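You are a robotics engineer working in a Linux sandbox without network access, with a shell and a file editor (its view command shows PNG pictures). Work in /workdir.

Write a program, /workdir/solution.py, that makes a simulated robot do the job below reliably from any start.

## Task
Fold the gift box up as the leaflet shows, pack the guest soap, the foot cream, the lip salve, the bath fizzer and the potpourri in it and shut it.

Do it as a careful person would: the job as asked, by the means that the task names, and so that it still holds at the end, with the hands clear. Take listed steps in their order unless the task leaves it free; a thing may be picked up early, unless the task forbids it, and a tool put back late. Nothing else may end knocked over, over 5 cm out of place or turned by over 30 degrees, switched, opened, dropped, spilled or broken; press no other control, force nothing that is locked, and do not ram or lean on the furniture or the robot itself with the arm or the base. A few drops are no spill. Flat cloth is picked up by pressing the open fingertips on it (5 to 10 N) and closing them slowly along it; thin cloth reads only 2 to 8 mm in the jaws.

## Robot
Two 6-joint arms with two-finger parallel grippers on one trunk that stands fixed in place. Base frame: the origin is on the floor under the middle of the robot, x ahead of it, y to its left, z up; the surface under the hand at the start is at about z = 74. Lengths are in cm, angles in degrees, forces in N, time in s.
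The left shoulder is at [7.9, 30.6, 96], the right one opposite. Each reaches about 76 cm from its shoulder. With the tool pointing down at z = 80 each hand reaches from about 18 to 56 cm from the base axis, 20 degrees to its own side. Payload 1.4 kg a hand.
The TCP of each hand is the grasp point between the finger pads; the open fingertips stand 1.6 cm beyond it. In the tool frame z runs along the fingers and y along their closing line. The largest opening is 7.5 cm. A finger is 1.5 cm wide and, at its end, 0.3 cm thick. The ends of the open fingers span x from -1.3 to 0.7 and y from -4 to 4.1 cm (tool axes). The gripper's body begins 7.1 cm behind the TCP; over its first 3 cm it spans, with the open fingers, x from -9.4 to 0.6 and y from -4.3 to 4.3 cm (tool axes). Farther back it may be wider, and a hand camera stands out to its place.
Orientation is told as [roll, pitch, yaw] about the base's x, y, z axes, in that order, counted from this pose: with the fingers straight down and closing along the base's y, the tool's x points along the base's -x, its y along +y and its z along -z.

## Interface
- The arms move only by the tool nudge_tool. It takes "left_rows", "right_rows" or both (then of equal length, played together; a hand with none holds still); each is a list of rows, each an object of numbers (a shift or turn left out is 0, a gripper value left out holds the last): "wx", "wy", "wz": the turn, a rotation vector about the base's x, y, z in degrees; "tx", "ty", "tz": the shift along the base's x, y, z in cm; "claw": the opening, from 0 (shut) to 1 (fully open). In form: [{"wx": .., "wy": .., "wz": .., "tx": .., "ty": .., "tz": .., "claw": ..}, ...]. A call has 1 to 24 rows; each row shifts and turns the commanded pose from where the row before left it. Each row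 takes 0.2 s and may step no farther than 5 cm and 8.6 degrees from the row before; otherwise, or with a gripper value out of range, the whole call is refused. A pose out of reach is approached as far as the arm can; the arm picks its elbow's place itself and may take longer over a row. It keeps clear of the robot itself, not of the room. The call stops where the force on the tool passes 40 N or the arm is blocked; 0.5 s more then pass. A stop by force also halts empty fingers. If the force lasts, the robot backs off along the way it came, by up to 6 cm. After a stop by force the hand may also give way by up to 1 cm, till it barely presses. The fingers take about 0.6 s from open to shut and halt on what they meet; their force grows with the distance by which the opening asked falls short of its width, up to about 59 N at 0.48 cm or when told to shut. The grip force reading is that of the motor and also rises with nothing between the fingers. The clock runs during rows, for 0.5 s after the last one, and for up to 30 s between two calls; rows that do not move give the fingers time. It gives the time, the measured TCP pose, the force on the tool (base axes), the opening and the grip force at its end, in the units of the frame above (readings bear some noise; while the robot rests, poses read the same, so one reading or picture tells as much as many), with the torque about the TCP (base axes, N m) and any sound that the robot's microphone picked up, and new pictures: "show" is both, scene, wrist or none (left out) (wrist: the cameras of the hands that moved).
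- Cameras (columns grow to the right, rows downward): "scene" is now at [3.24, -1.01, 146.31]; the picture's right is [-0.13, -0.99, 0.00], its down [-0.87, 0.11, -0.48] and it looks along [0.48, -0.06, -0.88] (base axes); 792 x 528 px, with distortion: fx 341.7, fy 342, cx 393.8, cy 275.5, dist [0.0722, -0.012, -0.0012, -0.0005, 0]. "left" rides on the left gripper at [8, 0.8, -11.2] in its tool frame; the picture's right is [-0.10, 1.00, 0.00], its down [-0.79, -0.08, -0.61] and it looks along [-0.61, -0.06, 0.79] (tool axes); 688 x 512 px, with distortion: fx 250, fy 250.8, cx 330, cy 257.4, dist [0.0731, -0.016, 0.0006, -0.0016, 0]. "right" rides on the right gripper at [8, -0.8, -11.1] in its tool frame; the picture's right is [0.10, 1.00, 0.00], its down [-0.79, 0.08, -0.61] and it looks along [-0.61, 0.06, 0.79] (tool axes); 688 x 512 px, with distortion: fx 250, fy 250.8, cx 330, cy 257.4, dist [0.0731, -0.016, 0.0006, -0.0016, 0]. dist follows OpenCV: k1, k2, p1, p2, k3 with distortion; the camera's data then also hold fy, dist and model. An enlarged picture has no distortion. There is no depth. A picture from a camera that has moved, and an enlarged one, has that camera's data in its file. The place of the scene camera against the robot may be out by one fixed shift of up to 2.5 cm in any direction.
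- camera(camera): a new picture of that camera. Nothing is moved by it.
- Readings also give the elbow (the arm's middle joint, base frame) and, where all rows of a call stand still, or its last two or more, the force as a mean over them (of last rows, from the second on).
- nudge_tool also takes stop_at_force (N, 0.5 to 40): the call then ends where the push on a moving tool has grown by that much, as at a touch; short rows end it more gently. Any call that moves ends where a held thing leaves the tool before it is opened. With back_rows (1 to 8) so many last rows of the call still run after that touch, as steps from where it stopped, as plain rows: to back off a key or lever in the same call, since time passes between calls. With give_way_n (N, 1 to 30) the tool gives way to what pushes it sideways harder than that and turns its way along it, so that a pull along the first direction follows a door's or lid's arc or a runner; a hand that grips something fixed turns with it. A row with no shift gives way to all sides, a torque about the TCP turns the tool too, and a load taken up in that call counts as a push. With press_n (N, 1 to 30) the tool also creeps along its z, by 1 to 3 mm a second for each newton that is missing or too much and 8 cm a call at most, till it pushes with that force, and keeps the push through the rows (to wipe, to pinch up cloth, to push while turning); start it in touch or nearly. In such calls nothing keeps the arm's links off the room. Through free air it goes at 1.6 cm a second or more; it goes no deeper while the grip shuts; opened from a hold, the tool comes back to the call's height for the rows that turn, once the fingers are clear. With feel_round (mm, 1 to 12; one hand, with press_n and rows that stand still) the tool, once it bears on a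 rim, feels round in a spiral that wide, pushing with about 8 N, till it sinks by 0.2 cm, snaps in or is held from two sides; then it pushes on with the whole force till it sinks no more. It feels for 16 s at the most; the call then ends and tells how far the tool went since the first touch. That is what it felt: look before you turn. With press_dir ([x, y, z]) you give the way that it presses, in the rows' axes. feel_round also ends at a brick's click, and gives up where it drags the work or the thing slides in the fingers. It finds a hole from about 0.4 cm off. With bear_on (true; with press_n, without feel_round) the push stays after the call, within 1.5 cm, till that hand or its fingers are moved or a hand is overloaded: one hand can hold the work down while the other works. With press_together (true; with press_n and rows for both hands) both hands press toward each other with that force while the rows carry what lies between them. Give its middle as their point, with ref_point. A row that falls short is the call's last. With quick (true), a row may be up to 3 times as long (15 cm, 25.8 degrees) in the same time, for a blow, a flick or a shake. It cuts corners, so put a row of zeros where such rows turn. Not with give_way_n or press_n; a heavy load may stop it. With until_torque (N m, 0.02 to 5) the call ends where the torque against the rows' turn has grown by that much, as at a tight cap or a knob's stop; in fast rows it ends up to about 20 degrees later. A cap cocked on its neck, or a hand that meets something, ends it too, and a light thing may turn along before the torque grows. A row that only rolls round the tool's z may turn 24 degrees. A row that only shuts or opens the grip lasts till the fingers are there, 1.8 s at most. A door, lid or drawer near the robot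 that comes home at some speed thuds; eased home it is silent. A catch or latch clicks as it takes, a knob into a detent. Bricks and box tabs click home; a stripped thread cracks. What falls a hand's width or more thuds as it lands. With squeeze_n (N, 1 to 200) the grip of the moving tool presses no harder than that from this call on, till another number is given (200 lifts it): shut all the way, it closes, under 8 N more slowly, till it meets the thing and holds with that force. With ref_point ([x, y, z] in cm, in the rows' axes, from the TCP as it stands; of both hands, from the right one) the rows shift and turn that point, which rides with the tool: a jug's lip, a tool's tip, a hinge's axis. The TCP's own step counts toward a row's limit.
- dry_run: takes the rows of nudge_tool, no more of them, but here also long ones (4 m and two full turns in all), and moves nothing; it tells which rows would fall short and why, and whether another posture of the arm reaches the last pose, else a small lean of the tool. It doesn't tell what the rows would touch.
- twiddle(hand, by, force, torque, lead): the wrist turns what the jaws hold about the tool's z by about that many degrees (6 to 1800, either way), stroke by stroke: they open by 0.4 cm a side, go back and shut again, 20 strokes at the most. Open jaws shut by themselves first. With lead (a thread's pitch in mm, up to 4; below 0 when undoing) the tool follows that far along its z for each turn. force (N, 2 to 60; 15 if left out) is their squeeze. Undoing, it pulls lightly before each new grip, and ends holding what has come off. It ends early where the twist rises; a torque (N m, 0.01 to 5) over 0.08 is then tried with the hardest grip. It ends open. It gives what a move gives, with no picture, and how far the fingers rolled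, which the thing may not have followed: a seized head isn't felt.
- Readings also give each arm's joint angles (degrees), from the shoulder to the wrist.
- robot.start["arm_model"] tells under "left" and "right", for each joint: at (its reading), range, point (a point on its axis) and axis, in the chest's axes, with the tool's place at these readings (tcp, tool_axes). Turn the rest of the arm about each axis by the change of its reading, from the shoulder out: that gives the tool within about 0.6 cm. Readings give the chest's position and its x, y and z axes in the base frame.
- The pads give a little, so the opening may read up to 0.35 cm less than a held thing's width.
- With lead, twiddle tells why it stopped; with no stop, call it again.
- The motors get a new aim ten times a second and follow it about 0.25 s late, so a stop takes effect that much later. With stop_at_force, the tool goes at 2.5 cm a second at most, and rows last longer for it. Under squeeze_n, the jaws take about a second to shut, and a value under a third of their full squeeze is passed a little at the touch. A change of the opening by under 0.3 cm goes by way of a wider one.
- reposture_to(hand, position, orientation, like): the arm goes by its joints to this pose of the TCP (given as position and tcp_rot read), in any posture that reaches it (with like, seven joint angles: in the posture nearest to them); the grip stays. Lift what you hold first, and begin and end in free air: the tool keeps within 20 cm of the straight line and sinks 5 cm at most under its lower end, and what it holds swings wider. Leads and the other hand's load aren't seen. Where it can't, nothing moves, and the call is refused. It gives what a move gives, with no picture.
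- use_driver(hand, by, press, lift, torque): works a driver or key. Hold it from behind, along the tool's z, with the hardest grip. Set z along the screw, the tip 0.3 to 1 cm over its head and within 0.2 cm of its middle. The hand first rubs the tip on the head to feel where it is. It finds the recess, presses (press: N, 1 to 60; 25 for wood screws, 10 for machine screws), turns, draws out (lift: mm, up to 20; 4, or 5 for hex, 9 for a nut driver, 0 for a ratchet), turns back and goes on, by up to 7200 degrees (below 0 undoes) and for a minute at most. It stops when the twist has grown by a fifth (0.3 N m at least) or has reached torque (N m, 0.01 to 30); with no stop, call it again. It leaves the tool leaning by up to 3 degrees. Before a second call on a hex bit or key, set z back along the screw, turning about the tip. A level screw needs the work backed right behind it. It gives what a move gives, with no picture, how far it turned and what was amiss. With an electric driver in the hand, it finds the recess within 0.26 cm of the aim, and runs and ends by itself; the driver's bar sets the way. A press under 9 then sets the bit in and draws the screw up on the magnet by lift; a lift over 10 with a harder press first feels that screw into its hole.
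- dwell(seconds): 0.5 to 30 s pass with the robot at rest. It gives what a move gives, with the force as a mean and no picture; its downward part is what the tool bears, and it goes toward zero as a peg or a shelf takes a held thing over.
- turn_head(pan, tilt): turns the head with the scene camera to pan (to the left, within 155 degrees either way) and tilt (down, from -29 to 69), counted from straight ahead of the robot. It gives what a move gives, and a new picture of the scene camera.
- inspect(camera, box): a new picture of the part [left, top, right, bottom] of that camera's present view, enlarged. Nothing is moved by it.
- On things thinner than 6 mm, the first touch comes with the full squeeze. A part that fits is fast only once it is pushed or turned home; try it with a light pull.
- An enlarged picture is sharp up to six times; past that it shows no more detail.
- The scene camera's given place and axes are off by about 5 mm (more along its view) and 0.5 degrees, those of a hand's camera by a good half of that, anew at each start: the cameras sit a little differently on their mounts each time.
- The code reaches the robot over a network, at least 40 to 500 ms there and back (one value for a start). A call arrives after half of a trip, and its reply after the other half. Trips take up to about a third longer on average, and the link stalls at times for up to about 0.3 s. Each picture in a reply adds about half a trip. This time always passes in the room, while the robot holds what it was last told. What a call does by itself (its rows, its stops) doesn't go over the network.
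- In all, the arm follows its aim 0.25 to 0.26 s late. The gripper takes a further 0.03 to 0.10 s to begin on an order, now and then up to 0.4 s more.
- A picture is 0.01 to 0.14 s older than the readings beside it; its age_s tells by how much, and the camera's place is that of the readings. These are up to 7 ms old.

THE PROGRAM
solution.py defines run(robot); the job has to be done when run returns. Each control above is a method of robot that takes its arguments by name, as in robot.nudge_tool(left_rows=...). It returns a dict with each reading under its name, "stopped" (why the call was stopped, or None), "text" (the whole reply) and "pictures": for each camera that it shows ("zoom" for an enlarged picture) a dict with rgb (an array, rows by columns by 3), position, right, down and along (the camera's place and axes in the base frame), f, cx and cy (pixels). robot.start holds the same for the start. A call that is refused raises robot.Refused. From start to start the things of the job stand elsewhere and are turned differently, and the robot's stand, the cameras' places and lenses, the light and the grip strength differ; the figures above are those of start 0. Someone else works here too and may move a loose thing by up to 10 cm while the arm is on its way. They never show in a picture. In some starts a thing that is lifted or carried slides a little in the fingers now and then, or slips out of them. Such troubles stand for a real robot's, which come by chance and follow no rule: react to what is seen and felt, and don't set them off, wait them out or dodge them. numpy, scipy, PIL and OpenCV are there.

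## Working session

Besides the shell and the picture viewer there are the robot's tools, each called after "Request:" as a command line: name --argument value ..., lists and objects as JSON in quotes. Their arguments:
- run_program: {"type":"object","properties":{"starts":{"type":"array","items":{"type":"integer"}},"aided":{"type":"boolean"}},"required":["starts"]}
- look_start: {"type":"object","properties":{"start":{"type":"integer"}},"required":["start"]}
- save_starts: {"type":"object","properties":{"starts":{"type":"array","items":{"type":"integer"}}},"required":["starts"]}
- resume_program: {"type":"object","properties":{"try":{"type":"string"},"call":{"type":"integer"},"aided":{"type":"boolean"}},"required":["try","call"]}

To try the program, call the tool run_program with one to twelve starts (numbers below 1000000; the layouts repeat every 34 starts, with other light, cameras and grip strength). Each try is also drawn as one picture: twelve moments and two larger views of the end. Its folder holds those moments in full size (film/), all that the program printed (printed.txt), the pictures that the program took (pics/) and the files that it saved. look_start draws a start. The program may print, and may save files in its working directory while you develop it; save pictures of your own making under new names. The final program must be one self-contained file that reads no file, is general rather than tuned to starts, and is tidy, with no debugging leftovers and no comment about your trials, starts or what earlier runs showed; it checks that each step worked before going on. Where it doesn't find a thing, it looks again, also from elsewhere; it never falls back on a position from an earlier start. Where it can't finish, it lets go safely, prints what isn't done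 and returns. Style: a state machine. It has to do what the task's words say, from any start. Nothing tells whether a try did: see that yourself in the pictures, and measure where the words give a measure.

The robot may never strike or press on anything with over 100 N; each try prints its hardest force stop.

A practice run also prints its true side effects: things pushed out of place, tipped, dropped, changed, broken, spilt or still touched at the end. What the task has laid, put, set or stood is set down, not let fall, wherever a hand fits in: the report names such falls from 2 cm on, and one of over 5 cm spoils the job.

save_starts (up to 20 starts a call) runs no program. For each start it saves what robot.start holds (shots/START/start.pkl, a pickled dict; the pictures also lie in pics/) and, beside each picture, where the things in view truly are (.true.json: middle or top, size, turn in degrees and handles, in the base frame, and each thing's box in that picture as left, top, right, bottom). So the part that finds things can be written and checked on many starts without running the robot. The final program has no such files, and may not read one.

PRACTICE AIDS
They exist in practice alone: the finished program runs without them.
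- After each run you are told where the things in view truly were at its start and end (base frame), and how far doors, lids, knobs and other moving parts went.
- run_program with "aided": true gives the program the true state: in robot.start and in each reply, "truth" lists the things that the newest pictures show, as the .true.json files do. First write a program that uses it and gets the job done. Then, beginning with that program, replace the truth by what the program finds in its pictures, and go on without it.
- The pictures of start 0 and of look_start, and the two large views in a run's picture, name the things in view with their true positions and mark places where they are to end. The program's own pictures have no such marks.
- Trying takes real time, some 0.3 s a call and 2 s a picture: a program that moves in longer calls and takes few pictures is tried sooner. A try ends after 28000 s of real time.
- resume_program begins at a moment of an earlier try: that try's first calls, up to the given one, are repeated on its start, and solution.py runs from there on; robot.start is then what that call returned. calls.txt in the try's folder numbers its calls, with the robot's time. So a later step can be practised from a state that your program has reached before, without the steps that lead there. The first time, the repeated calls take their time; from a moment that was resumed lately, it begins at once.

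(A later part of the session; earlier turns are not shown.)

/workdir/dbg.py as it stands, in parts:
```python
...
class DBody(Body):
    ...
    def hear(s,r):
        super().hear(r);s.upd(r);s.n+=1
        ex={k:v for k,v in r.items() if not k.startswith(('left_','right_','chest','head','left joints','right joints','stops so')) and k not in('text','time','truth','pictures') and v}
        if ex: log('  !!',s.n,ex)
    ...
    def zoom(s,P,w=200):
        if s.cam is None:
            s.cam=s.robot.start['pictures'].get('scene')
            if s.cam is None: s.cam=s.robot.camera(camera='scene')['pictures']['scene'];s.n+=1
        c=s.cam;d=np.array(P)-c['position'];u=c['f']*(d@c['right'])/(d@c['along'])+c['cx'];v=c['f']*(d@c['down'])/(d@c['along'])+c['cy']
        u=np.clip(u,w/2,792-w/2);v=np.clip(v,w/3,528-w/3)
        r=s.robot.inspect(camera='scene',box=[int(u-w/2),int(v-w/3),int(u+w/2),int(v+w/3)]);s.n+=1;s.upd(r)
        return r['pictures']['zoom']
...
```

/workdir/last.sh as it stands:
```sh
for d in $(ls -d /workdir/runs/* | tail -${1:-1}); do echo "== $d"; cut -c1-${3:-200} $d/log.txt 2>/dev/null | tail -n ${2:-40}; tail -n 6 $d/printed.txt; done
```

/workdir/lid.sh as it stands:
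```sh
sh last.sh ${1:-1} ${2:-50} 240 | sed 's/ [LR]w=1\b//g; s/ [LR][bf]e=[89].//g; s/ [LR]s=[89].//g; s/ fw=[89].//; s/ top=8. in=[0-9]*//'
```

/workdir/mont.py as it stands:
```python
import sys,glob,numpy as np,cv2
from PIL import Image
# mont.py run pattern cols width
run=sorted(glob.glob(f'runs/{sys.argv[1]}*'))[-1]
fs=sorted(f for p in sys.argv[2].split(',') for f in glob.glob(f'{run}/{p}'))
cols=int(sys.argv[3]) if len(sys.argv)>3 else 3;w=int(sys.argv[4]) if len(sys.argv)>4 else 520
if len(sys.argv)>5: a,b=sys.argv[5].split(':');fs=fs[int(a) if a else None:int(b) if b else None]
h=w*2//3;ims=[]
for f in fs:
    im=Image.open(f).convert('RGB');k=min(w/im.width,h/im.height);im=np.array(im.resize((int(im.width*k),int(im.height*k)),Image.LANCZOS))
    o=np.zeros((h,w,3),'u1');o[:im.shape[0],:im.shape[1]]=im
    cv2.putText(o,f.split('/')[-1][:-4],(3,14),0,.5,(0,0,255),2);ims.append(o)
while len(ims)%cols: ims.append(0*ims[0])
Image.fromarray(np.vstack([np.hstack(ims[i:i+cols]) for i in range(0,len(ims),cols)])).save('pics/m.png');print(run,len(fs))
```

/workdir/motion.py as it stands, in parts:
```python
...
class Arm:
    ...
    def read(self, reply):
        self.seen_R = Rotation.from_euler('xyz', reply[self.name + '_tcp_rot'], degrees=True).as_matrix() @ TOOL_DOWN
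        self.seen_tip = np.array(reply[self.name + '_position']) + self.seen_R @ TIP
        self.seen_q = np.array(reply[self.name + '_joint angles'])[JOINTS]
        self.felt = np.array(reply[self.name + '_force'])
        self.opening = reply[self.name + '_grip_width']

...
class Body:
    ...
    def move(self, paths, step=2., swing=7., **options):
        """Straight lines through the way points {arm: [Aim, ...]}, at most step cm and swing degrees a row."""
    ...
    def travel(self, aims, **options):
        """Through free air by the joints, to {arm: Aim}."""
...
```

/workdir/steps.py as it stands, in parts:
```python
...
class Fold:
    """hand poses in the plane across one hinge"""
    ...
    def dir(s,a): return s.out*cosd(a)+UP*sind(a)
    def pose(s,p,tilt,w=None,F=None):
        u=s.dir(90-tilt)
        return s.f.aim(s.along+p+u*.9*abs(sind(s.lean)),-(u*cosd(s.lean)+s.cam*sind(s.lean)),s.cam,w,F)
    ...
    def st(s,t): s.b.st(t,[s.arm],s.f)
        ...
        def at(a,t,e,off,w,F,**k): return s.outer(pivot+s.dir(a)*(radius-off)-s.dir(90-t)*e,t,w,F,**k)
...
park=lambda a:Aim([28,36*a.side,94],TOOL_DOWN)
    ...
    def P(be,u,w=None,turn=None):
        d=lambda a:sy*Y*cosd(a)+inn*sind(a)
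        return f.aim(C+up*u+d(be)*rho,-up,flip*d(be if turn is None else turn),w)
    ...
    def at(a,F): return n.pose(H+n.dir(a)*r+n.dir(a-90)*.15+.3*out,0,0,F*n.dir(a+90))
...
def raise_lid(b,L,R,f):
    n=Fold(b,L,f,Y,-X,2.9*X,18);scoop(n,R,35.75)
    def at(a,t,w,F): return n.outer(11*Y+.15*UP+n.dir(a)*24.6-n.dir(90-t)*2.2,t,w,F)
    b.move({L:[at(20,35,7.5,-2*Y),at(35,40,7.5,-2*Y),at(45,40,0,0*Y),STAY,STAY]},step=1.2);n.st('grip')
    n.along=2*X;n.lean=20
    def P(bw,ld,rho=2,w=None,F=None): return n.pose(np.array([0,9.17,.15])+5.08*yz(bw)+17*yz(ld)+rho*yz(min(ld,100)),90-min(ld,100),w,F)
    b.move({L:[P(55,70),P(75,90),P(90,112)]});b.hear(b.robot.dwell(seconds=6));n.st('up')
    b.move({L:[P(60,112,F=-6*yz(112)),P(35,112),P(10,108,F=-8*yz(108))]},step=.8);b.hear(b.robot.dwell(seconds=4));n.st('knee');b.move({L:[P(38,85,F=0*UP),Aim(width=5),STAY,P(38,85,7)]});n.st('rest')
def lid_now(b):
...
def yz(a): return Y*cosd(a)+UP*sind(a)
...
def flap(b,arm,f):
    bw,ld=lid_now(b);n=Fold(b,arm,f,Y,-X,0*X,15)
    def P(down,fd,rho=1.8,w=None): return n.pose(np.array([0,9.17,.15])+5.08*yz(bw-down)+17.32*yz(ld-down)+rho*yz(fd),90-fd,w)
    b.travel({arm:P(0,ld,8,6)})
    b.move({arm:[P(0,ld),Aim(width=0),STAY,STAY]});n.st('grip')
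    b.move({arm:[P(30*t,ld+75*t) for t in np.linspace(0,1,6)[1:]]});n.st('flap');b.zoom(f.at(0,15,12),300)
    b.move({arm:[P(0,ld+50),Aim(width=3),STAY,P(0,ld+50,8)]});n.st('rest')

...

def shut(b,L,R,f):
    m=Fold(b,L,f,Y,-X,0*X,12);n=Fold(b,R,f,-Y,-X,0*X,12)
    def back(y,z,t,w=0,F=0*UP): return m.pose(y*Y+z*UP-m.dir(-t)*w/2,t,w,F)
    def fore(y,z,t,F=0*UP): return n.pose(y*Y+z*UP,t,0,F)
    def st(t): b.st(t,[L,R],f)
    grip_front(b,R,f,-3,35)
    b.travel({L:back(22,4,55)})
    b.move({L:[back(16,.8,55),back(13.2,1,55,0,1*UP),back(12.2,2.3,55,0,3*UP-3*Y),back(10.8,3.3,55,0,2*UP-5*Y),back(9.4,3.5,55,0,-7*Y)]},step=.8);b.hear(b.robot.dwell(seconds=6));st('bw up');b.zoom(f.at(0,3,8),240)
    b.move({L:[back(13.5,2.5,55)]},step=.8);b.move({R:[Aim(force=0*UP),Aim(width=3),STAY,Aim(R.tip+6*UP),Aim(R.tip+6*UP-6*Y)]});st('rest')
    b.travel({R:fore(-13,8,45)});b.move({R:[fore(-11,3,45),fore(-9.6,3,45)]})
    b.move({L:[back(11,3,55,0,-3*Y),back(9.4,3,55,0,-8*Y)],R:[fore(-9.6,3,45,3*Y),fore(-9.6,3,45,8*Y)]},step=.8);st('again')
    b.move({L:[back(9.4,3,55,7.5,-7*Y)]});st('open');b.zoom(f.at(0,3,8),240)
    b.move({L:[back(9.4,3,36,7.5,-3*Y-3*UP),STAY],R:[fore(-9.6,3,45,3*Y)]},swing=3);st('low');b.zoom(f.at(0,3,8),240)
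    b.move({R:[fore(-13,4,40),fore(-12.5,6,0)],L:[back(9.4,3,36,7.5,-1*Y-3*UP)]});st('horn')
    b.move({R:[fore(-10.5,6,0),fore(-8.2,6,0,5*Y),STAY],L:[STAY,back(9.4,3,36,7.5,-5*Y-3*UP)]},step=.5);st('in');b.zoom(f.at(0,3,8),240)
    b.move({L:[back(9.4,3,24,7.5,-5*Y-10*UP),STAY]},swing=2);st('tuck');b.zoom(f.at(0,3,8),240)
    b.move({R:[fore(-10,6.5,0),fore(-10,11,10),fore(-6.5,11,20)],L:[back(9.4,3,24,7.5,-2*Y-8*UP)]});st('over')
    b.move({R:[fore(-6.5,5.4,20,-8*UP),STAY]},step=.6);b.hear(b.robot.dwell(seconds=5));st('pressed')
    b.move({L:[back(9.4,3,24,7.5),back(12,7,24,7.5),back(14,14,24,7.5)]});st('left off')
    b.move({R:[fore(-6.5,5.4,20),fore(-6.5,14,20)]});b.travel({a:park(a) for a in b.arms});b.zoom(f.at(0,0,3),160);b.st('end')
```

```bash
cd /workdir; for r in 027 033 035 041; do echo "=== $r"; cat runs/${r}_start35/solution.py; done; echo; cut -c1-230 runs/041_start35/log.txt | sed 's/ [LR]w=1\b//g; s/ [LR][bf]e=[89].//g; s/ [LR]s=[89].//g; s/ fw=[89].//; s/ top=8. in=[0-9]*//'
```

```text
=== 027
import sys; sys.path.insert(0,'/workdir')
from steps import *
def run(robot):
    b=DBody(robot);v=START//34;L,R=b.left,b.right
    b.travel({a:park(a) for a in b.arms})
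    try:
        f=b.box()
        hold(b,L,f,[11.5,5,.3],F=-2*X);b.st('hold',[L],f)
        n=Fold(b,R,f,-X,-Y,-1*Y,22);n.lift(13.8,22.5,35,25)
        b.zoom(f.at(0,5,5),300)
        b.move({L:[Aim(force=0*UP),Aim(L.tip+4*UP),Aim(L.tip+[-2,15,14])]})
        Hn=-8.66*X+.3*UP
        b.move({R:[n.held(Hn+3*UP,75),n.held(Hn,90)]});n.st('90')
        b.move({R:[n.held(Hn,115),n.held(Hn,136)]});n.st('136')
        b.move({R:[n.held(Hn-2*X,100),n.held(Hn-3*X,80)]});n.st('80')
        f=b.box()
        m=Fold(b,L,f,X,Y,6*Y,22);m.lift(13.8,22.5,42,16)
        b.zoom(f.at(0,5,5),300)
        b.move({R:[Aim(width=2),STAY,Aim(R.tip+8*UP)]});b.travel({R:park(R)})
        Hf=10*X+.3*UP
        b.move({L:[m.held(Hf+3*UP,80),m.held(Hf,95)]});m.st('95')
        b.move({L:[m.held(Hf,115),m.held(Hf,140)]});m.st('140')
        b.move({L:[m.held(Hf,100),m.held(Hf,78),Aim(width=2),STAY,Aim(L.tip+8*UP)]});m.st('rest')
        b.travel({L:park(L)});b.zoom(f.at(0,5,5),300);b.st('end')
    except Trouble as e: b.st('TROUBLE')
=== 033
import sys; sys.path.insert(0,'/workdir')
from steps import *
def run(robot):
    b=DBody(robot);v=START//34;L,R=b.left,b.right
    try:
        b.zoom([36,5,75],300)
        f=b.box()
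        hold(b,L,f,[2,6,.3],N=15,lean=40,F=-2*X)
        push_over(b,R,f,-X,-Y,-4*Y,N=15)
        unhold(b,L);b.travel({L:park(L)});b.zoom([36,5,75],300);f=b.box()
        hold(b,R,f,[-2,-6,.3],N=15,lean=40,F=2*X)
        push_over(b,L,f,X,Y,4*Y,N=16)
        b.move({R:[Aim(force=-14*UP)]})
        f=b.box()
        ear(b,L,f,1,1,89,1,0,155,3.7)
        f=b.box()
        ear(b,L,f,-1,1,89,-1,20,155,2.8)
        b.travel({L:park(L)});unhold(b,R);b.travel({R:park(R)})
        f=b.box()
        hold(b,L,f,[0,5,.3],N=15,lean=40)
        ear(b,R,f,1,-1,89,1,0,152,3.7)
        f=b.box()
        ear(b,R,f,-1,-1,89,-1,20,152,2.8)
        b.travel({R:park(R)});b.zoom([36,5,75],300);b.st('ears done')
        f=b.box()
        b.move({L:[Aim(force=-15*UP-2*Y)]})
        front(b,R,f)
        unhold(b,L,12);b.travel({a:park(a) for a in b.arms});b.zoom(f.at(0,0,2),200);b.st('end')
    except Trouble as e: b.st('TROUBLE')
=== 035
import sys; sys.path.insert(0,'/workdir')
from steps import *
def run(robot):
    b=DBody(robot);v=START//34;L,R=b.left,b.right
    try:
        b.zoom([36,5,75],300)
        f=b.box()
        seat(b,R,f);grip_front(b,R,f);f=b.box()
        raise_lid(b,L,f);b.zoom(f.at(0,15,12),300);f=b.box()
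        wing(b,L,f,1,0,152,25);f=b.box()
        wing(b,L,f,-1,40,155,0);f=b.box()
        flap(b,L,f)
        b.move({R:[Aim(width=4,force=0*UP),STAY,Aim(R.tip+8*UP)]})
        b.move({L:[Aim(L.tip+[-5,12,0])]})
        b.travel({a:park(a) for a in b.arms});b.zoom(f.at(0,8,8),300);b.st('end')
    except Trouble as e: b.st('TROUBLE')
=== 041
import sys; sys.path.insert(0,'/workdir')
from steps import *
def run(robot):
    b=DBody(robot);v=START//34;L,R=b.left,b.right
    try:
        b.zoom([36,5,75],300)
        f=b.box()
        grip_front(b,R,f,-2,30);f=b.box()
        raise_lid(b,L,R,f);b.zoom(f.at(0,15,12),300);f=b.box()
        wing(b,L,f,1,0,148,5);b.zoom(f.at(0,15,12),300);f=b.box()
        wing(b,L,f,-1,20,155,0);b.zoom(f.at(0,15,12),300);f=b.box()
        flap(b,L,f)
        b.move({R:[Aim(force=0*UP),Aim(width=4),STAY,Aim(R.tip+8*UP)]})
        b.move({L:[Aim(L.tip+[-5,12,0])]})
        b.travel({a:park(a) for a in b.arms});b.zoom(f.at(0,8,8),300);b.st('end')
    except Trouble as e: b.st('TROUBLE')

[4] wall r:[-1.9 -8.4 3.1] e[0.1 0.4 0.6] r[0 -1 -1] F[0 -1 10] w0.90 g52 box[37.9, 1.2, 74.1]4
[7] pitched l:[2.1 34.3 3.2] e[0. 0.3 0.4] r[1 -1 0] F[0 -1 2] w7.50 g0 box[37.6, 0.9, 75.9]4 t6 top=79 in=101 bw=13 lid=-1
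[8] under l:[2. 30.3 3. ] e[-0.1 0.2 0.2] r[0 -1 1] F[4 3 -2] w7.50 g0 box[37.6, 0.9, 75.9]4 t6 top=79 in=101 bw=14 lid=-1
[9] down l:[2.1 30.9 4.2] e[0. 0.4 0.3] r[0 -1 0] F[0 -1 -2] w7.50 g0 box[38.0, 1.1, 74.1]3 bw=6 lid=5
[10] grip l:[1.9 27. 15.9] e[-0.1 0.2 0.3] r[0 0 0] F[-2 -1 0] w0.23 g52 box[38.0, 1.1, 74.2]3 bw=29 lid=14 flap=6
[12] up l:[1.4 3.5 23.2] e[-0.6 1.1 -0. ] r[1 1 1] F[-2 7 -4] w0.20 g52 box[38.0, 1.2, 74.2]3 bw=91 lid=14
[14] knee l:[1.7 9.9 18.9] e[-0.3 1.4 -0.6] r[3 0 1] F[3 -4 5] w0.20 g52 box[38.0, 1.2, 74.1]3 bw=8 lid=93 flap=6
[15] rest l:[1.9 15.5 27.8] e[-0.1 0.2 0.3] r[0 -1 0] F[-6 2 -5] w4.97 g0 box[38.0, 1.2, 74.1]3 bw=26 lid=49
[17] lid now box[38.0, 1.2, 74.1]3 bw=26 lid=49
[19] grip l:[11.2 16.9 14.9] e[-0. -0.1 0.5] r[-1 -1 0] F[1 0 1] w0.20 g52 box[38.0, 1.2, 74.1]3 bw=23 lid=53
[21] top l:[6.6 13.8 15.9] e[0.9 -0.3 0.6] r[-1 -2 6] F[5 -2 1] w0.23 g52 MISS[24 20 97 58 84 -116] box[38.3, 1.4, 74.1]1 bw=27 lid=53 Rw=141 flap=-16
[23] rest l:[8.5 17.2 26.3] e[0.2 0.2 0. ] r[-1 -2 0] F[-4 0 -4] w1.50 g0 MISS[15 30 57 86 76 -69] box[38.2, 1.4, 74.1]2 Rw=83 flap=-5
[25] lid now box[38.2, 1.4, 74.1]2 bw=24 lid=43 Rw=83 flap=-5
[27] grip l:[-10.7 16.9 15. ] e[0.4 -0.8 0.8] r[3 -4 11] F[-4 1 -1] w0.23 g52 MISS[30 -25 145 45 80 -116] box[38.4, 1.5, 74.2]1 bw=19 lid=48 Lw=28 flap=-5
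[29] top l:[-5.3 17.2 14.8] e[0.1 -0.2 0.5] r[-1 -3 -3] F[-4 -1 -1] w0.23 g52 box[38.2, 1.5, 74.1]2 bw=24 lid=42 Lw=148 Rw=83 flap=-18
[31] rest l:[-8.3 20.5 26. ] e[-0. 0.3 0.4] r[-1 0 0] F[-1 -1 -3] w1.50 g0 box[38.3, 1.5, 74.1]1 bw=22 lid=43 Lw=88 flap=-1
[33] lid now box[38.3, 1.5, 74.1]1 bw=22 lid=43 Lw=88 flap=-1
[35] grip l:[-0.3 22.3 19.8] e[-0.3 0.3 0.1] r[0 0 1] F[1 1 2] w0.20 g52 box[38.3, 1.5, 74.1]1 bw=21 lid=43 Lw=88 Rw=83 flap=3
[36] flap l:[-0.4 26.7 10.7] e[-0.4 -0.1 -0.1] r[-3 -1 2] F[-3 2 2] w0.23 g52 box[38.5, 1.5, 74.1]1 bw=1 lid=33 Lw=88 Rw=83 flap=106
[38] rest l:[-0.2 17.8 25.7] e[-0.2 0.2 0.5] r[0 -1 0] F[-5 5 -3] w3.00 g0 box[38.5, 1.4, 74.1]1 bw=17 lid=40 flap=55
[42] end box[38.4, 1.5, 74.1]1 top=79 bw=16 lid=40 Lw=88 Rw=83 flap=55
```

View /workdir/start0/pics/000_scene.png

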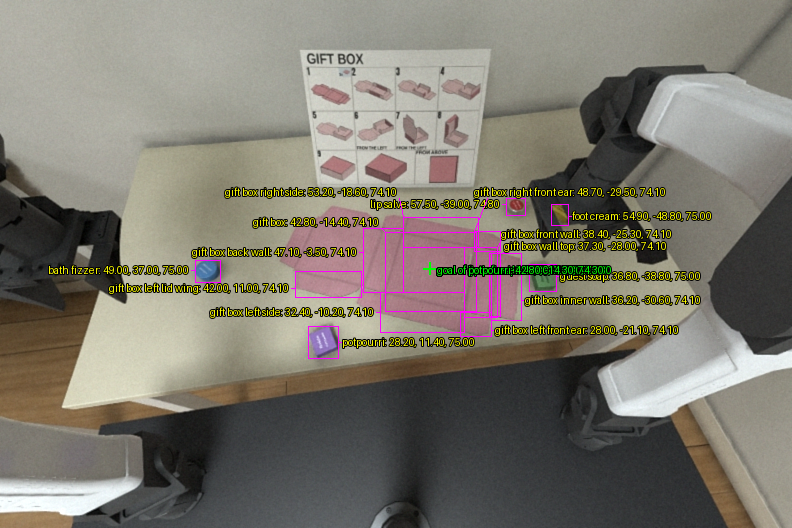

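```bash
cd /workdir; python3 - <<'E'
s=open('steps.py').read()
s=s.replace("""b.move({L:[P(60,112,F=-6*yz(112)),P(35,112),P(10,108,F=-8*yz(108))]},step=.8);b.hear(b.robot.dwell(seconds=4));n.st('knee');b.move({L:[P(38,85,F=0*UP),Aim(width=5),STAY,P(38,85,7)]});n.st('rest')""",
"""b.move({L:[P(65,112,F=-6*yz(112)),P(42,108,F=-7*yz(108))]},step=.8);b.hear(b.robot.dwell(seconds=4));n.st('knee');b.move({L:[P(45,78,F=0*UP),Aim(width=5),STAY,P(45,78,7)]});n.st('rest')""")
s=s.replace("b.move({arm:[P(30*t,ld+75*t) for t in","b.move({arm:[P(15*t,ld+85*t) for t in")
open('steps.py','w').write(s)
E
cp runs/041_start35/solution.py solution.py
```

```text
(no output)
```

Request:
resume_program --try "035_start35" --call 116 --aided true

```text
start 35: the program ran to its end; ended at 415 s after 42 calls; force stops 0; side effects: none; picture: runs/043_start35/film.png
truly, at the start (base frame, cm): gift box middle [37.3, 1.4, 74.1], turned 5.0 degrees; guest soap middle [28.0, -28.6, 75.0], turned 35.0 degrees; gift box inside top [37.3, 1.6, 74.3], turned 5.0 degrees; foot cream middle [46.4, -26.6, 75.0], turned -51.0 degrees; lip salve middle [44.1, -41.9, 74.8], turned 8.0 degrees; bath fizzer middle [41.1, 45.9, 75.0], turned -169.0 degrees; potpourri middle [58.6, 37.3, 75.0], turned 101.0 degrees; gift box lid flap middle [34.3, 35.0, 74.1], turned to 0.0 degrees (shut 90.0, open 0.0); gift box lid middle [35.3, 24.3, 74.1], turned to 0.0 degrees (shut 90.0, open 0.0); gift box right lid wing middle [45.4, 25.5, 74.1], turned to 0.0 degrees (shut 90.0, open 0.0); gift box left lid wing middle [25.1, 23.7, 74.1], turned to 0.0 degrees (shut 90.0, open 0.0); gift box inner wall middle [38.8, -15.9, 74.1], turned to 0.0 degrees (shut 90.0, open 0.0); gift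 box back wall middle [36.2, 13.1, 74.1], turned to -0.0 degrees (shut 90.0, open 0.0); gift box left front ear middle [27.1, -11.2, 74.1], turned to -0.0 degrees (shut 90.0, open 0.0); gift box right back ear middle [47.4, 14.1, 74.1], turned to 0.0 degrees (shut 90.0, open 0.0); gift box wall top middle [38.5, -13.1, 74.1], turned to -0.0 degrees (shut 90.0, open 0.0)
truly, at the end (base frame, cm): gift box middle [38.5, 1.4, 74.1], turned 1.0 degrees; guest soap middle [28.0, -28.6, 75.0], turned 35.0 degrees; gift box inside top [38.5, 1.6, 74.3], turned 1.0 degrees; foot cream middle [46.4, -26.6, 75.0], turned -51.0 degrees; lip salve middle [44.1, -41.9, 74.8], turned 8.0 degrees; bath fizzer middle [41.1, 45.9, 75.0], turned -169.0 degrees; potpourri middle [58.6, 37.3, 75.0], turned 101.0 degrees; gift box lid flap middle [38.3, 19.9, 95.4], turned to 49.7 degrees (shut 90.0, open 0.0); gift box left lid wing middle [30.0, 15.8, 86.6], turned to 86.4 degrees (shut 90.0, open 0.0); gift box lid middle [38.3, 17.6, 85.6], turned to 26.9 degrees (shut 90.0, open 0.0); gift box right lid wing middle [46.8, 16.0, 86.6], turned to 83.7 degrees (shut 90.0, open 0.0); gift box left back ear middle [32.6, 10.3, 76.7], turned to 88.2 degrees (shut 90.0, open 0.0); gift box back wall middle [38.4, 12.5, 75.8], turned to 41.3 degrees (shut 90.0, open 0.0); gift box wall top middle [38.6, -7.4, 79.3], turned to 79.4 degrees (shut 90.0, open 0.0); gift box left front ear middle [32.9, -7.5, 76.7], turned to 89.6 degrees (shut 90.0, open 0.0); gift box front wall middle [38.6, -7.8, 76.7], turned to 89.5 degrees (shut 90.0, open 0.0)
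truly, parts that move: gift box lid flap turns from 90 (shut) to 0 (open) degrees: 0 at the start, -18.9 to 96.8 on the way, 49.7 at the end; gift box lid turns from 90 (shut) to 0 (open) degrees: 0 at the start, -1.1 to 63 on the way, 26.9 at the end; gift box right lid wing turns from 90 (shut) to 0 (open) degrees: 0 at the start, 0 to 141.6 on the way, 83.7 at the end; gift box left lid wing turns from 90 (shut) to 0 (open) degrees: 0 at the start, 0 to 145.9 on the way, 86.4 at the end; gift box inner wall turns from 90 (shut) to 0 (open) degrees: 0 at the start, 0 to 101.2 on the way, 99.6 at the end; gift box back wall turns from 90 (shut) to 0 (open) degrees: -0 at the start, -0 to 41.3 on the way, 41.3 at the end; gift box left front ear turns from 90 (shut) to 0 (open) degrees: -0 at the start, -0 to 90 on the way, 89.6 at the end; gift box right back ear turns from 90 (shut) to 0 (open) degrees: 0 at the start, 0 to 86.7 on the way, 86.5 at the end
```

```bash
cd /workdir; sh lid.sh
```

```text
== /workdir/runs/043_start35
[4] wall r:[-1.9 -8.4 3.1] e[0.1 0.4 0.6] r[0 -1 -1] F[0 -1 10] w0.90 g52 box[37.9, 1.2, 74.1]4
[7] pitched l:[2. 34.3 3.1] e[-0.1 0.3 0.4] r[0 -1 0] F[0 0 2] w7.50 g0 box[37.6, 0.9, 75.9]4 t6 top=79 in=101 bw=13 lid=-1
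[8] under l:[2. 30.3 3. ] e[-0. 0.2 0.2] r[0 -1 1] F[3 4 -2] w7.50 g0 box[37.7, 0.9, 75.9]4 t6 top=79 in=101 bw=14 lid=-1
[9] down l:[2.1 30.9 4.2] e[0.1 0.3 0.3] r[0 -1 0] F[2 -1 -3] w7.50 g0 box[38.0, 1.1, 74.1]3 bw=6 lid=5
[10] grip l:[1.9 27. 16. ] e[-0.2 0.2 0.3] r[0 0 0] F[0 -1 0] w0.23 g52 box[38.0, 1.1, 74.2]3 bw=29 lid=14 flap=6
[12] up l:[1.4 3.5 23.3] e[-0.6 1.1 0.1] r[1 1 1] F[-3 7 -4] w0.20 g52 box[37.9, 1.1, 74.2]4 bw=91 lid=14
[14] knee l:[1.6 8.6 21.5] e[-0.4 1.3 -0.5] r[3 0 1] F[2 -4 5] w0.20 g52 box[37.9, 1.1, 74.1]3 bw=38 lid=63 flap=4
[15] rest l:[2. 18.1 27.6] e[-0. 0.3 0.1] r[0 -1 0] F[-1 -1 -4] w4.97 g0 box[37.9, 1.1, 74.1]3 bw=45 lid=31
[17] lid now box[37.9, 1.1, 74.1]3 bw=45 lid=31
[19] grip l:[11.2 15.9 16.2] e[0. -0. 0.3] r[-1 -1 1] F[7 -1 1] w0.20 g53 box[37.9, 1.2, 74.1]3 bw=42 lid=35
[21] top l:[6.6 12.7 17.1] e[1. -0.2 0.5] r[-1 -2 5] F[6 -2 1] w0.23 g52 MISS[25 20 94 61 83 -116] box[38.3, 1.4, 74.1]1 bw=46 lid=34 Rw=142 flap=-17
[23] rest l:[8.4 15.9 28. ] e[0.1 0.1 0.3] r[-3 -5 1] F[3 -2 2] w1.50 g0 MISS[17 29 55 86 77 -67] box[38.2, 1.4, 74.1]2 Rw=84 flap=-6
[25] lid now box[38.2, 1.4, 74.1]2 bw=45 lid=27 Rw=84 flap=-6
[27] grip l:[-10.8 15.1 16.5] e[0.2 -0.7 0.6] r[1 -2 6] F[-3 1 -4] w0.23 g52 MISS[34 -21 138 51 81 -116] box[38.3, 1.5, 74.2]1 bw=42 lid=32 Lw=25 flap=-6
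[29] top l:[-5.5 15.3 16.4] e[0. -0.2 0.4] r[-1 -3 -5] F[-5 -1 -3] w0.25 g52 box[38.3, 1.4, 74.2]2 bw=45 lid=24 Lw=146 Rw=84 flap=-18
[31] rest l:[-8.3 17.7 27.9] e[0. 0.2 0.5] r[-1 0 0] F[-3 2 -3] w1.50 g0 box[38.4, 1.4, 74.1]1 bw=43 lid=27 Lw=86
[33] lid now box[38.4, 1.4, 74.1]1 bw=43 lid=27 Lw=86
[35] grip l:[-0.1 19.8 22.2] e[-0.1 0.3 0.3] r[0 -1 1] F[3 1 1] w0.20 g52 box[38.4, 1.4, 74.1]1 bw=42 lid=27 Lw=86 Rw=84 flap=4
[36] flap l:[-0.4 21.5 17.1] e[-0.4 -0.2 -0.5] r[-7 -2 -1] F[4 -3 0] w0.23 g52 MISS[37 40 86 86 148 45] box[38.5, 1.4, 74.1]1 bw=28 lid=26 Lw=86 Rw=84 flap=97
[38] rest l:[0. 15. 27.3] e[0. 0.3 0.3] r[-2 -5 -4] F[-1 3 -4] w3.00 g0 MISS[37 23 70 86 123 32] box[38.5, 1.4, 74.1]0 bw=42 lid=27 Lw=86 flap=50
[42] end box[38.5, 1.4, 74.1]1 top=79 bw=41 lid=27 Lw=86 Rw=84 flap=50
```

```bash
cd /workdir
python3 - <<'E'
s=open('steps.py').read()
s=s[:s.index('def shut(')]+'''def shut(b,L,R,f):
    m=Fold(b,L,f,Y,-X,0*X,12);n=Fold(b,R,f,-Y,-X,0*X,12)
    def back(y,z,t,F=0*UP,w=7.5): return m.pose(y*Y+z*UP-m.dir(-t)*w/2,t,w,F)
    def fore(y,z,t,F=0*UP): return n.pose(y*Y+z*UP,t,0,F)
    def st(t): b.st(t,[L,R],f)
    b.travel({R:fore(-13,8,45),L:back(25,6,55)});b.move({R:[fore(-11,3,45),fore(-9.6,3,45)],L:[back(22,3,55)]});st('ready')
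    b.move({L:[back(19.4,2.7,55),back(16,3.6,55,-2*Y),back(13,3.9,55,-2.5*Y),back(9.6,3.7,55,-3*Y-UP)],R:[STAY,fore(-9.6,3,45,2*Y),STAY,fore(-9.6,3,45,3*Y)]},step=.8);st('bw up');b.zoom(f.at(0,3,8),240)
    b.move({L:[back(9.4,3.7,32,-3*Y-4*UP),STAY]},swing=3);b.hear(b.robot.dwell(seconds=3));st('low');b.zoom(f.at(0,3,8),240)
    b.move({R:[fore(-14,4,40),fore(-13,8,0)],L:[back(9.4,3.7,32,-1*Y-4*UP)]});st('horn');b.zoom(f.at(0,3,8),240)
    b.move({R:[fore(-11,8,0),fore(-9.5,6.8,0,5*Y-UP),fore(-7.8,6,0,6*Y-UP),STAY],L:[STAY,back(9.4,3.7,32,-5*Y-3*UP),back(9.4,3.7,30,-6*Y-3*UP)]},step=.5);st('in');b.zoom(f.at(0,3,8),240)
    b.move({L:[back(9.4,3.7,18,-5*Y-10*UP),STAY]},swing=2);st('tuck');b.zoom(f.at(0,3,8),240)
    b.move({R:[fore(-10,6.5,0),fore(-10,11,10),fore(-6.5,11,20)],L:[back(9.4,3.7,18,-1*Y-8*UP)]});st('over')
    b.move({R:[fore(-6.5,5.4,20,-8*UP),STAY]},step=.6);b.hear(b.robot.dwell(seconds=5));st('pressed');b.zoom(f.at(0,3,8),240)
    b.move({L:[back(9.4,3.7,18),back(12,7,24),back(14,14,24)]});st('left off')
    b.move({R:[fore(-6.5,5.4,20),fore(-6.5,14,20)]});b.travel({a:park(a) for a in b.arms});b.zoom(f.at(0,0,3),160);b.st('end')
'''
open('steps.py','w').write(s)
E
cp runs/042_start35/solution.py solution.py
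```

```text
(no output)
```

Request:
resume_program --try "043_start35" --call 158 --aided true

```text
start 35: the program ran to its end; ended at 462 s after 23 calls; force stops 0; side effects: none; picture: runs/044_start35/film.png
truly, at the start (base frame, cm): gift box middle [37.3, 1.4, 74.1], turned 5.0 degrees; guest soap middle [28.0, -28.6, 75.0], turned 35.0 degrees; gift box inside top [37.3, 1.6, 74.3], turned 5.0 degrees; foot cream middle [46.4, -26.6, 75.0], turned -51.0 degrees; lip salve middle [44.1, -41.9, 74.8], turned 8.0 degrees; bath fizzer middle [41.1, 45.9, 75.0], turned -169.0 degrees; potpourri middle [58.6, 37.3, 75.0], turned 101.0 degrees; gift box lid flap middle [34.3, 35.0, 74.1], turned to 0.0 degrees (shut 90.0, open 0.0); gift box lid middle [35.3, 24.3, 74.1], turned to 0.0 degrees (shut 90.0, open 0.0); gift box right lid wing middle [45.4, 25.5, 74.1], turned to 0.0 degrees (shut 90.0, open 0.0); gift box left lid wing middle [25.1, 23.7, 74.1], turned to 0.0 degrees (shut 90.0, open 0.0); gift box inner wall middle [38.8, -15.9, 74.1], turned to 0.0 degrees (shut 90.0, open 0.0); gift box back wall middle [36.2, 13.1, 74.1], turned to -0.0 degrees (shut 90.0, open 0.0); gift box left front ear middle [27.1, -11.2, 74.1], turned to -0.0 degrees (shut 90.0, open 0.0); gift box right back ear middle [47.4, 14.1, 74.1], turned to 0.0 degrees (shut 90.0, open 0.0); gift box wall top middle [38.5, -13.1, 74.1], turned to -0.0 degrees (shut 90.0, open 0.0)
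truly, at the end (base frame, cm): gift box middle [38.7, 1.3, 74.1], turned 3.0 degrees; guest soap middle [28.0, -28.6, 75.0], turned 35.0 degrees; gift box inside top [38.6, 1.5, 74.3], turned 3.0 degrees; foot cream middle [46.4, -26.6, 75.0], turned -51.0 degrees; lip salve middle [44.1, -41.9, 74.8], turned 8.0 degrees; bath fizzer middle [41.1, 45.9, 75.0], turned -169.0 degrees; potpourri middle [58.6, 37.3, 75.0], turned 101.0 degrees; gift box lid flap middle [39.1, -7.2, 86.3], turned to -5.2 degrees (shut 90.0, open 0.0); gift box left back ear middle [32.4, 9.8, 76.7], turned to 89.3 degrees (shut 90.0, open 0.0); gift box back wall middle [38.1, 10.7, 76.7], turned to 85.4 degrees (shut 90.0, open 0.0); gift box left front ear middle [33.4, -7.8, 76.7], turned to 89.6 degrees (shut 90.0, open 0.0); gift box wall top middle [39.2, -7.5, 79.3], turned to 79.5 degrees (shut 90.0, open 0.0); gift box right back ear middle [44.0, 10.5, 76.7], turned to 89.3 degrees (shut 90.0, open 0.0); gift box front wall middle [39.2, -7.8, 76.7], turned to 89.5 degrees (shut 90.0, open 0.0); gift box inner wall middle [39.1, -7.1, 76.9], turned to 99.5 degrees (shut 90.0, open 0.0); gift box lid middle [38.6, 2.8, 82.3], turned to 73.9 degrees (shut 90.0, open 0.0)
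truly, parts that move: gift box lid flap turns from 90 (shut) to 0 (open) degrees: 0 at the start, -38.1 to 96.8 on the way, -5.2 at the end; gift box lid turns from 90 (shut) to 0 (open) degrees: 0 at the start, -1.1 to 92.8 on the way, 73.9 at the end; gift box right lid wing turns from 90 (shut) to 0 (open) degrees: 0 at the start, 0 to 141.6 on the way, 83.7 at the end; gift box left lid wing turns from 90 (shut) to 0 (open) degrees: 0 at the start, 0 to 145.9 on the way, 87.7 at the end; gift box inner wall turns from 90 (shut) to 0 (open) degrees: 0 at the start, 0 to 101.2 on the way, 99.5 at the end; gift box back wall turns from 90 (shut) to 0 (open) degrees: -0 at the start, -0 to 90.5 on the way, 85.4 at the end; gift box left front ear turns from 90 (shut) to 0 (open) degrees: -0 at the start, -0 to 89.6 on the way, 89.6 at the end; gift box right back ear turns from 90 (shut) to 0 (open) degrees: 0 at the start, 0 to 91.1 on the way, 89.3 at the end
```

```bash
cd /workdir; sh last.sh 1 50 330 | sed 's/ [LR][bf]e=[89].//g; s/ [LR]s=[89].//g; s/ fw=[89].//; s/ top=[78]. in=[0-9]*//'; python3 mont.py 044 'pics/*zoom.png' 3 520 -8:
```

```text
== /workdir/runs/044_start35
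[4] ready l:[-0.1 20. 6.2] e[-0.1 -0. 0. ] r[-1 0 1] F[3 2 0] w7.45 g0 r:[-0.1 -9.8 3.5] e[-0.1 -0. 0.3] r[0 0 -1] F[-6 -2 2] w0.00 g40 box[38.5, 1.4, 74.1]1 bw=41 lid=27 Lw=86 Rw=84
[5] bw up l:[-0.4 7.3 7. ] e[-0.4 -0.3 0.1] r[-1 0 0] F[-1 2 4] w7.45 g0 r:[0. -9.2 3.6] e[0. 0.5 0.5] r[1 0 -1] F[-3 -2 2] w0.00 g40 box[38.5, 1.4, 74.1]1 bw=90 lid=46
[8] low l:[-0.2 6.1 5.7] e[-0.2 -0.2 -0.2] r[-1 0 0] F[1 2 0] w7.45 g0 r:[0.1 -9.2 3.6] e[0.1 0.5 0.5] r[1 0 0] F[-3 -2 2] w0.00 g40 box[38.5, 1.4, 74.1]1 bw=90 lid=77 flap=50
[10] horn l:[-0.2 6.1 5.6] e[-0.2 -0.2 -0.3] r[0 0 0] F[0 -1 0] w7.47 g0 r:[0.2 -13. 8.6] e[0.2 0. 0.4] r[0 -1 0] F[-3 -4 2] w0.00 g40 box[38.4, 1.3, 74.1]1 bw=90 lid=78 flap=50
[12] in l:[-0.4 5.8 5.6] e[-0.4 -0.4 -0.1] r[-2 0 0] F[-1 5 0] w7.50 g1 r:[1. -6.7 7. ] e[1. 1.1 0.9] r[2 -3 0] F[-4 -9 1] w0.00 g40 box[38.5, 1.9, 74.1]2 bw=90 lid=86 flap=45
[14] tuck l:[-0.7 4.7 5.1] e[-0.7 -1.2 0.1] r[-4 1 -1] F[-4 5 8] w7.45 g0 r:[0.9 -4.3 7.3] e[0.9 3.5 1.1] r[7 -3 1] F[-5 -4 0] w0.00 g40 box[38.2, 1.0, 74.1]2 bw=90 lid=86 flap=35
[16] over l:[-0.7 4.8 5.1] e[-0.7 -1.1 0.1] r[-3 1 0] F[-2 2 6] w7.47 g1 r:[0.1 -6.5 11.6] e[0.1 0.1 0.4] r[0 -1 0] F[7 2 0] w0.00 g40 box[38.2, 0.9, 74.1]2 bw=90 lid=87 Lw=88 flap=33
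[18] pressed l:[-0.7 5.1 4.8] e[-0.7 -0.8 -0.2] r[-2 1 0] F[-1 1 6] w7.47 g1 r:[-1.2 -7.3 5.7] e[-1.2 -0.7 0.1] r[-2 2 -1] F[0 0 12] w0.00 g40 box[38.2, 1.0, 74.1]2 bw=87 lid=93 flap=-37
[20] left off l:[-0.2 10.5 15.7] e[-0.2 -0.1 -0. ] r[0 0 0] F[3 -3 -2] w7.45 g0 r:[-1.2 -7.3 5.7] e[-1.2 -0.7 0.1] r[-2 2 -1] F[0 -1 10] w0.00 g40 box[38.2, 1.0, 74.1]2 bw=88 lid=93 Lw=88 flap=-38
[23] end box[38.7, 1.3, 74.1]3 bw=85 lid=74 flap=-5
runs/044_start35 8
```

View /workdir/pics/m.png

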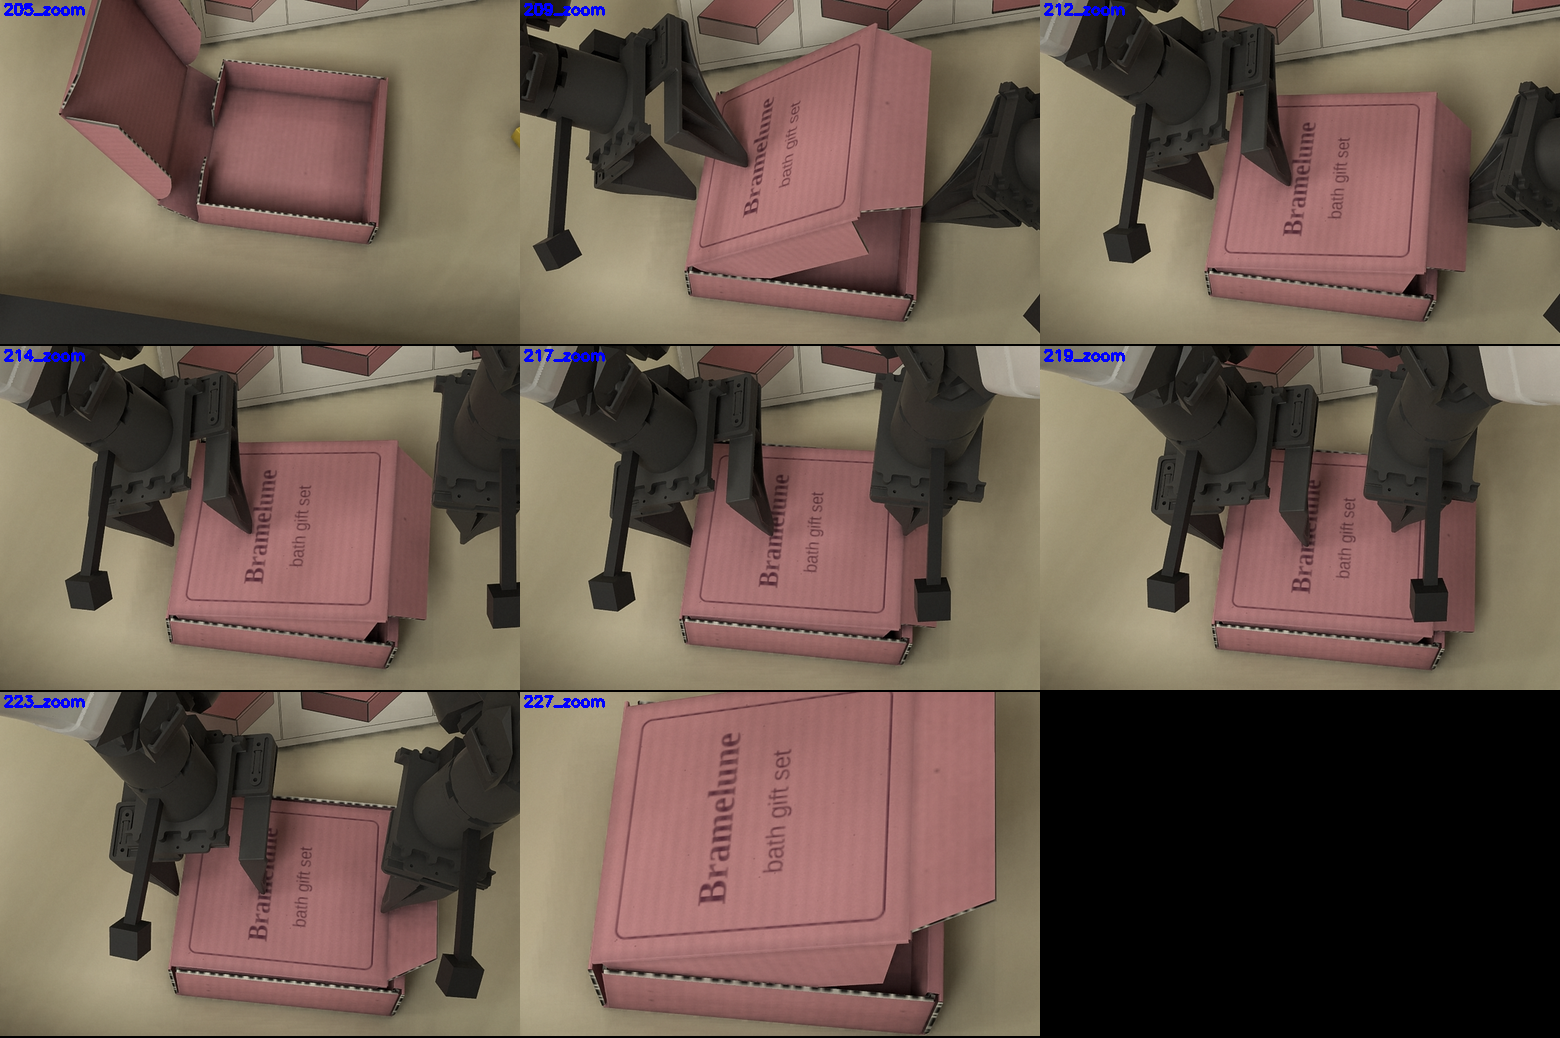

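```bash
cd /workdir; python3 - <<'E'
s=open('steps.py').read()
s=s.replace("back(9.4,3.7,32,-3*Y-4*UP)","back(9.4,3.7,41,-3*Y-4*UP)")
s=s.replace("fore(-13,8,0)],L:[back(9.4,3.7,32,","fore(-13,7,0)],L:[back(9.4,3.7,41,")
s=s.replace("[fore(-11,8,0),fore(-9.5,6.8,0,5*Y-UP),fore(-7.8,6,0,6*Y-UP),STAY],L:[STAY,back(9.4,3.7,32,-5*Y-3*UP),back(9.4,3.7,30,-6*Y-3*UP)]","[fore(-11,7,0),fore(-9.5,6.2,0,4*Y-UP),fore(-8.2,5.6,0,5*Y-UP),STAY],L:[STAY,back(9.4,3.7,41,-4*Y-1*UP),back(9.4,3.7,41,-5*Y-1*UP)]")
open('steps.py','w').write(s)
E
```

```text
(no output)
```

Request:
resume_program --try "043_start35" --call 158 --aided true

```text
start 35: the program ran to its end; ended at 463 s after 23 calls; force stops 0; side effects: none; picture: runs/045_start35/film.png
truly, at the start (base frame, cm): gift box middle [37.3, 1.4, 74.1], turned 5.0 degrees; guest soap middle [28.0, -28.6, 75.0], turned 35.0 degrees; gift box inside top [37.3, 1.6, 74.3], turned 5.0 degrees; foot cream middle [46.4, -26.6, 75.0], turned -51.0 degrees; lip salve middle [44.1, -41.9, 74.8], turned 8.0 degrees; bath fizzer middle [41.1, 45.9, 75.0], turned -169.0 degrees; potpourri middle [58.6, 37.3, 75.0], turned 101.0 degrees; gift box lid flap middle [34.3, 35.0, 74.1], turned to 0.0 degrees (shut 90.0, open 0.0); gift box lid middle [35.3, 24.3, 74.1], turned to 0.0 degrees (shut 90.0, open 0.0); gift box right lid wing middle [45.4, 25.5, 74.1], turned to 0.0 degrees (shut 90.0, open 0.0); gift box left lid wing middle [25.1, 23.7, 74.1], turned to 0.0 degrees (shut 90.0, open 0.0); gift box inner wall middle [38.8, -15.9, 74.1], turned to 0.0 degrees (shut 90.0, open 0.0); gift box back wall middle [36.2, 13.1, 74.1], turned to -0.0 degrees (shut 90.0, open 0.0); gift box left front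 ear middle [27.1, -11.2, 74.1], turned to -0.0 degrees (shut 90.0, open 0.0); gift box right back ear middle [47.4, 14.1, 74.1], turned to 0.0 degrees (shut 90.0, open 0.0); gift box wall top middle [38.5, -13.1, 74.1], turned to -0.0 degrees (shut 90.0, open 0.0)
truly, at the end (base frame, cm): gift box middle [38.9, 1.7, 74.1], turned 2.0 degrees; guest soap middle [28.0, -28.6, 75.0], turned 35.0 degrees; gift box inside top [38.9, 1.9, 74.3], turned 2.0 degrees; foot cream middle [46.4, -26.6, 75.0], turned -51.0 degrees; lip salve middle [44.1, -41.9, 74.8], turned 8.0 degrees; bath fizzer middle [41.1, 45.9, 75.0], turned -169.0 degrees; potpourri middle [58.6, 37.3, 75.0], turned 101.0 degrees; gift box left back ear middle [32.8, 10.3, 76.7], turned to 89.3 degrees (shut 90.0, open 0.0); gift box lid flap middle [39.3, -6.9, 86.0], turned to -5.1 degrees (shut 90.0, open 0.0); gift box back wall middle [38.6, 11.1, 76.7], turned to 85.5 degrees (shut 90.0, open 0.0); gift box left front ear middle [33.6, -7.3, 76.7], turned to 89.6 degrees (shut 90.0, open 0.0); gift box wall top middle [39.3, -7.1, 79.3], turned to 81.0 degrees (shut 90.0, open 0.0); gift box front wall middle [39.3, -7.4, 76.7], turned to 89.5 degrees (shut 90.0, open 0.0); gift box inner wall middle [39.3, -6.7, 76.8], turned to 98.1 degrees (shut 90.0, open 0.0); gift box lid middle [38.9, 3.1, 82.2], turned to 74.6 degrees (shut 90.0, open 0.0); gift box left lid wing middle [30.7, 1.8, 80.4], turned to 87.7 degrees (shut 90.0, open 0.0)
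truly, parts that move: gift box lid flap turns from 90 (shut) to 0 (open) degrees: 0 at the start, -36.7 to 90.9 on the way, -5.1 at the end; gift box lid turns from 90 (shut) to 0 (open) degrees: 0 at the start, 0 to 92.7 on the way, 74.6 at the end; gift box right lid wing turns from 90 (shut) to 0 (open) degrees: 0 at the start, 0 to 83.7 on the way, 83.7 at the end; gift box left lid wing turns from 90 (shut) to 0 (open) degrees: 0 at the start, 0 to 87.9 on the way, 87.7 at the end; gift box inner wall turns from 90 (shut) to 0 (open) degrees: 0 at the start, 0 to 99.6 on the way, 98.1 at the end; gift box back wall turns from 90 (shut) to 0 (open) degrees: -0 at the start, -0 to 90.5 on the way, 85.5 at the end; gift box left front ear turns from 90 (shut) to 0 (open) degrees: -0 at the start, -0 to 89.6 on the way, 89.6 at the end; gift box right back ear turns from 90 (shut) to 0 (open) degrees: 0 at the start, 0 to 90 on the way, 89.3 at the end
```

```bash
cd /workdir; cat > cl.sh <<'E'
sh last.sh ${1:-1} 50 330 | sed 's/ [LR][bf]e=[89].//g; s/ [LR]s=[89].//g; s/ fw=[89].//; s/ top=[78]. in=[0-9]*//'
E
sh cl.sh; python3 mont.py 045 'pics/*zoom.png' 3 420 -6:
```

```text
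== /workdir/runs/045_start35
[4] ready l:[-0.1 20.1 6.1] e[-0.1 0.1 -0.1] r[-1 0 1] F[1 2 2] w7.45 g0 r:[0.3 -9.7 3.6] e[0.3 0. 0.5] r[0 0 -1] F[0 0 2] w0.00 g40 box[38.5, 1.4, 74.1]1 bw=41 lid=27 Lw=86 Rw=84
[5] bw up l:[-0.4 7.3 7. ] e[-0.4 -0.3 0.2] r[-2 0 0] F[2 2 2] w7.45 g0 r:[0.2 -9.2 3.7] e[0.2 0.5 0.6] r[1 -1 0] F[0 -2 2] w0.00 g40 box[38.5, 1.5, 74.1]1 bw=90 lid=46
[8] low l:[-0.2 6.6 6. ] e[-0.2 -0.1 -0.3] r[-1 0 0] F[1 2 -1] w7.45 g0 r:[0.2 -9.2 3.7] e[0.2 0.6 0.6] r[1 -1 0] F[-1 -2 1] w0.00 g41 box[38.5, 1.5, 74.1]1 bw=90 lid=67 flap=50
[10] horn l:[-0.2 6.6 6. ] e[-0.2 -0.1 -0.3] r[0 0 0] F[1 0 1] w7.47 g1 r:[0.2 -13. 7.6] e[0.2 0. 0.5] r[0 -1 0] F[0 0 0] w0.00 g40 box[38.5, 1.4, 74.1]1 bw=90 lid=68 flap=50
[12] in l:[-0.1 6.3 6.6] e[-0.1 -0.4 0.3] r[-1 -1 0] F[0 5 1] w7.47 g1 r:[0.3 -7.7 6.4] e[0.3 0.5 0.6] r[1 -1 0] F[-4 -9 2] w0.00 g40 box[38.6, 1.5, 74.1]2 bw=87 lid=69 flap=91
[14] tuck l:[-0. 5.6 6.3] e[-0. -0.3 1.2] r[-3 0 0] F[-1 12 17] w7.42 g0 r:[0.3 -8.2 6.1] e[0.3 0. 0.3] r[0 -1 0] F[-3 -8 0] w0.00 g40 box[38.6, 1.4, 74.1]2 bw=90 lid=75 flap=87
[16] over l:[-0.1 5.6 5.2] e[-0.1 -0.3 0.2] r[-1 1 0] F[-1 3 9] w7.47 g1 r:[0.3 -6.5 11.7] e[0.3 0. 0.6] r[0 -1 -1] F[1 0 0] w0.00 g40 box[38.4, 1.3, 74.1]1 bw=90 lid=86 Lw=88 flap=38
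[18] pressed l:[-0.1 5.7 4.9] e[-0.1 -0.1 -0.1] r[0 0 0] F[1 3 7] w7.45 g0 r:[-1.2 -7.3 5.7] e[-1.2 -0.7 0.2] r[-2 2 -1] F[-1 -1 12] w0.00 g40 box[38.4, 1.3, 74.1]1 bw=88 lid=92 flap=-35
[20] left off l:[-0.2 10.6 15.6] e[-0.2 -0.1 -0.1] r[0 0 0] F[-1 -2 -2] w7.45 g0 r:[-1.2 -7.2 5.7] e[-1.2 -0.6 0.1] r[-2 2 -1] F[-1 0 12] w0.00 g40 box[38.4, 1.3, 74.1]1 bw=87 lid=93 Lw=88 flap=-37
[23] end box[38.9, 1.7, 74.1]2 bw=86 lid=75 flap=-5
runs/045_start35 6
```

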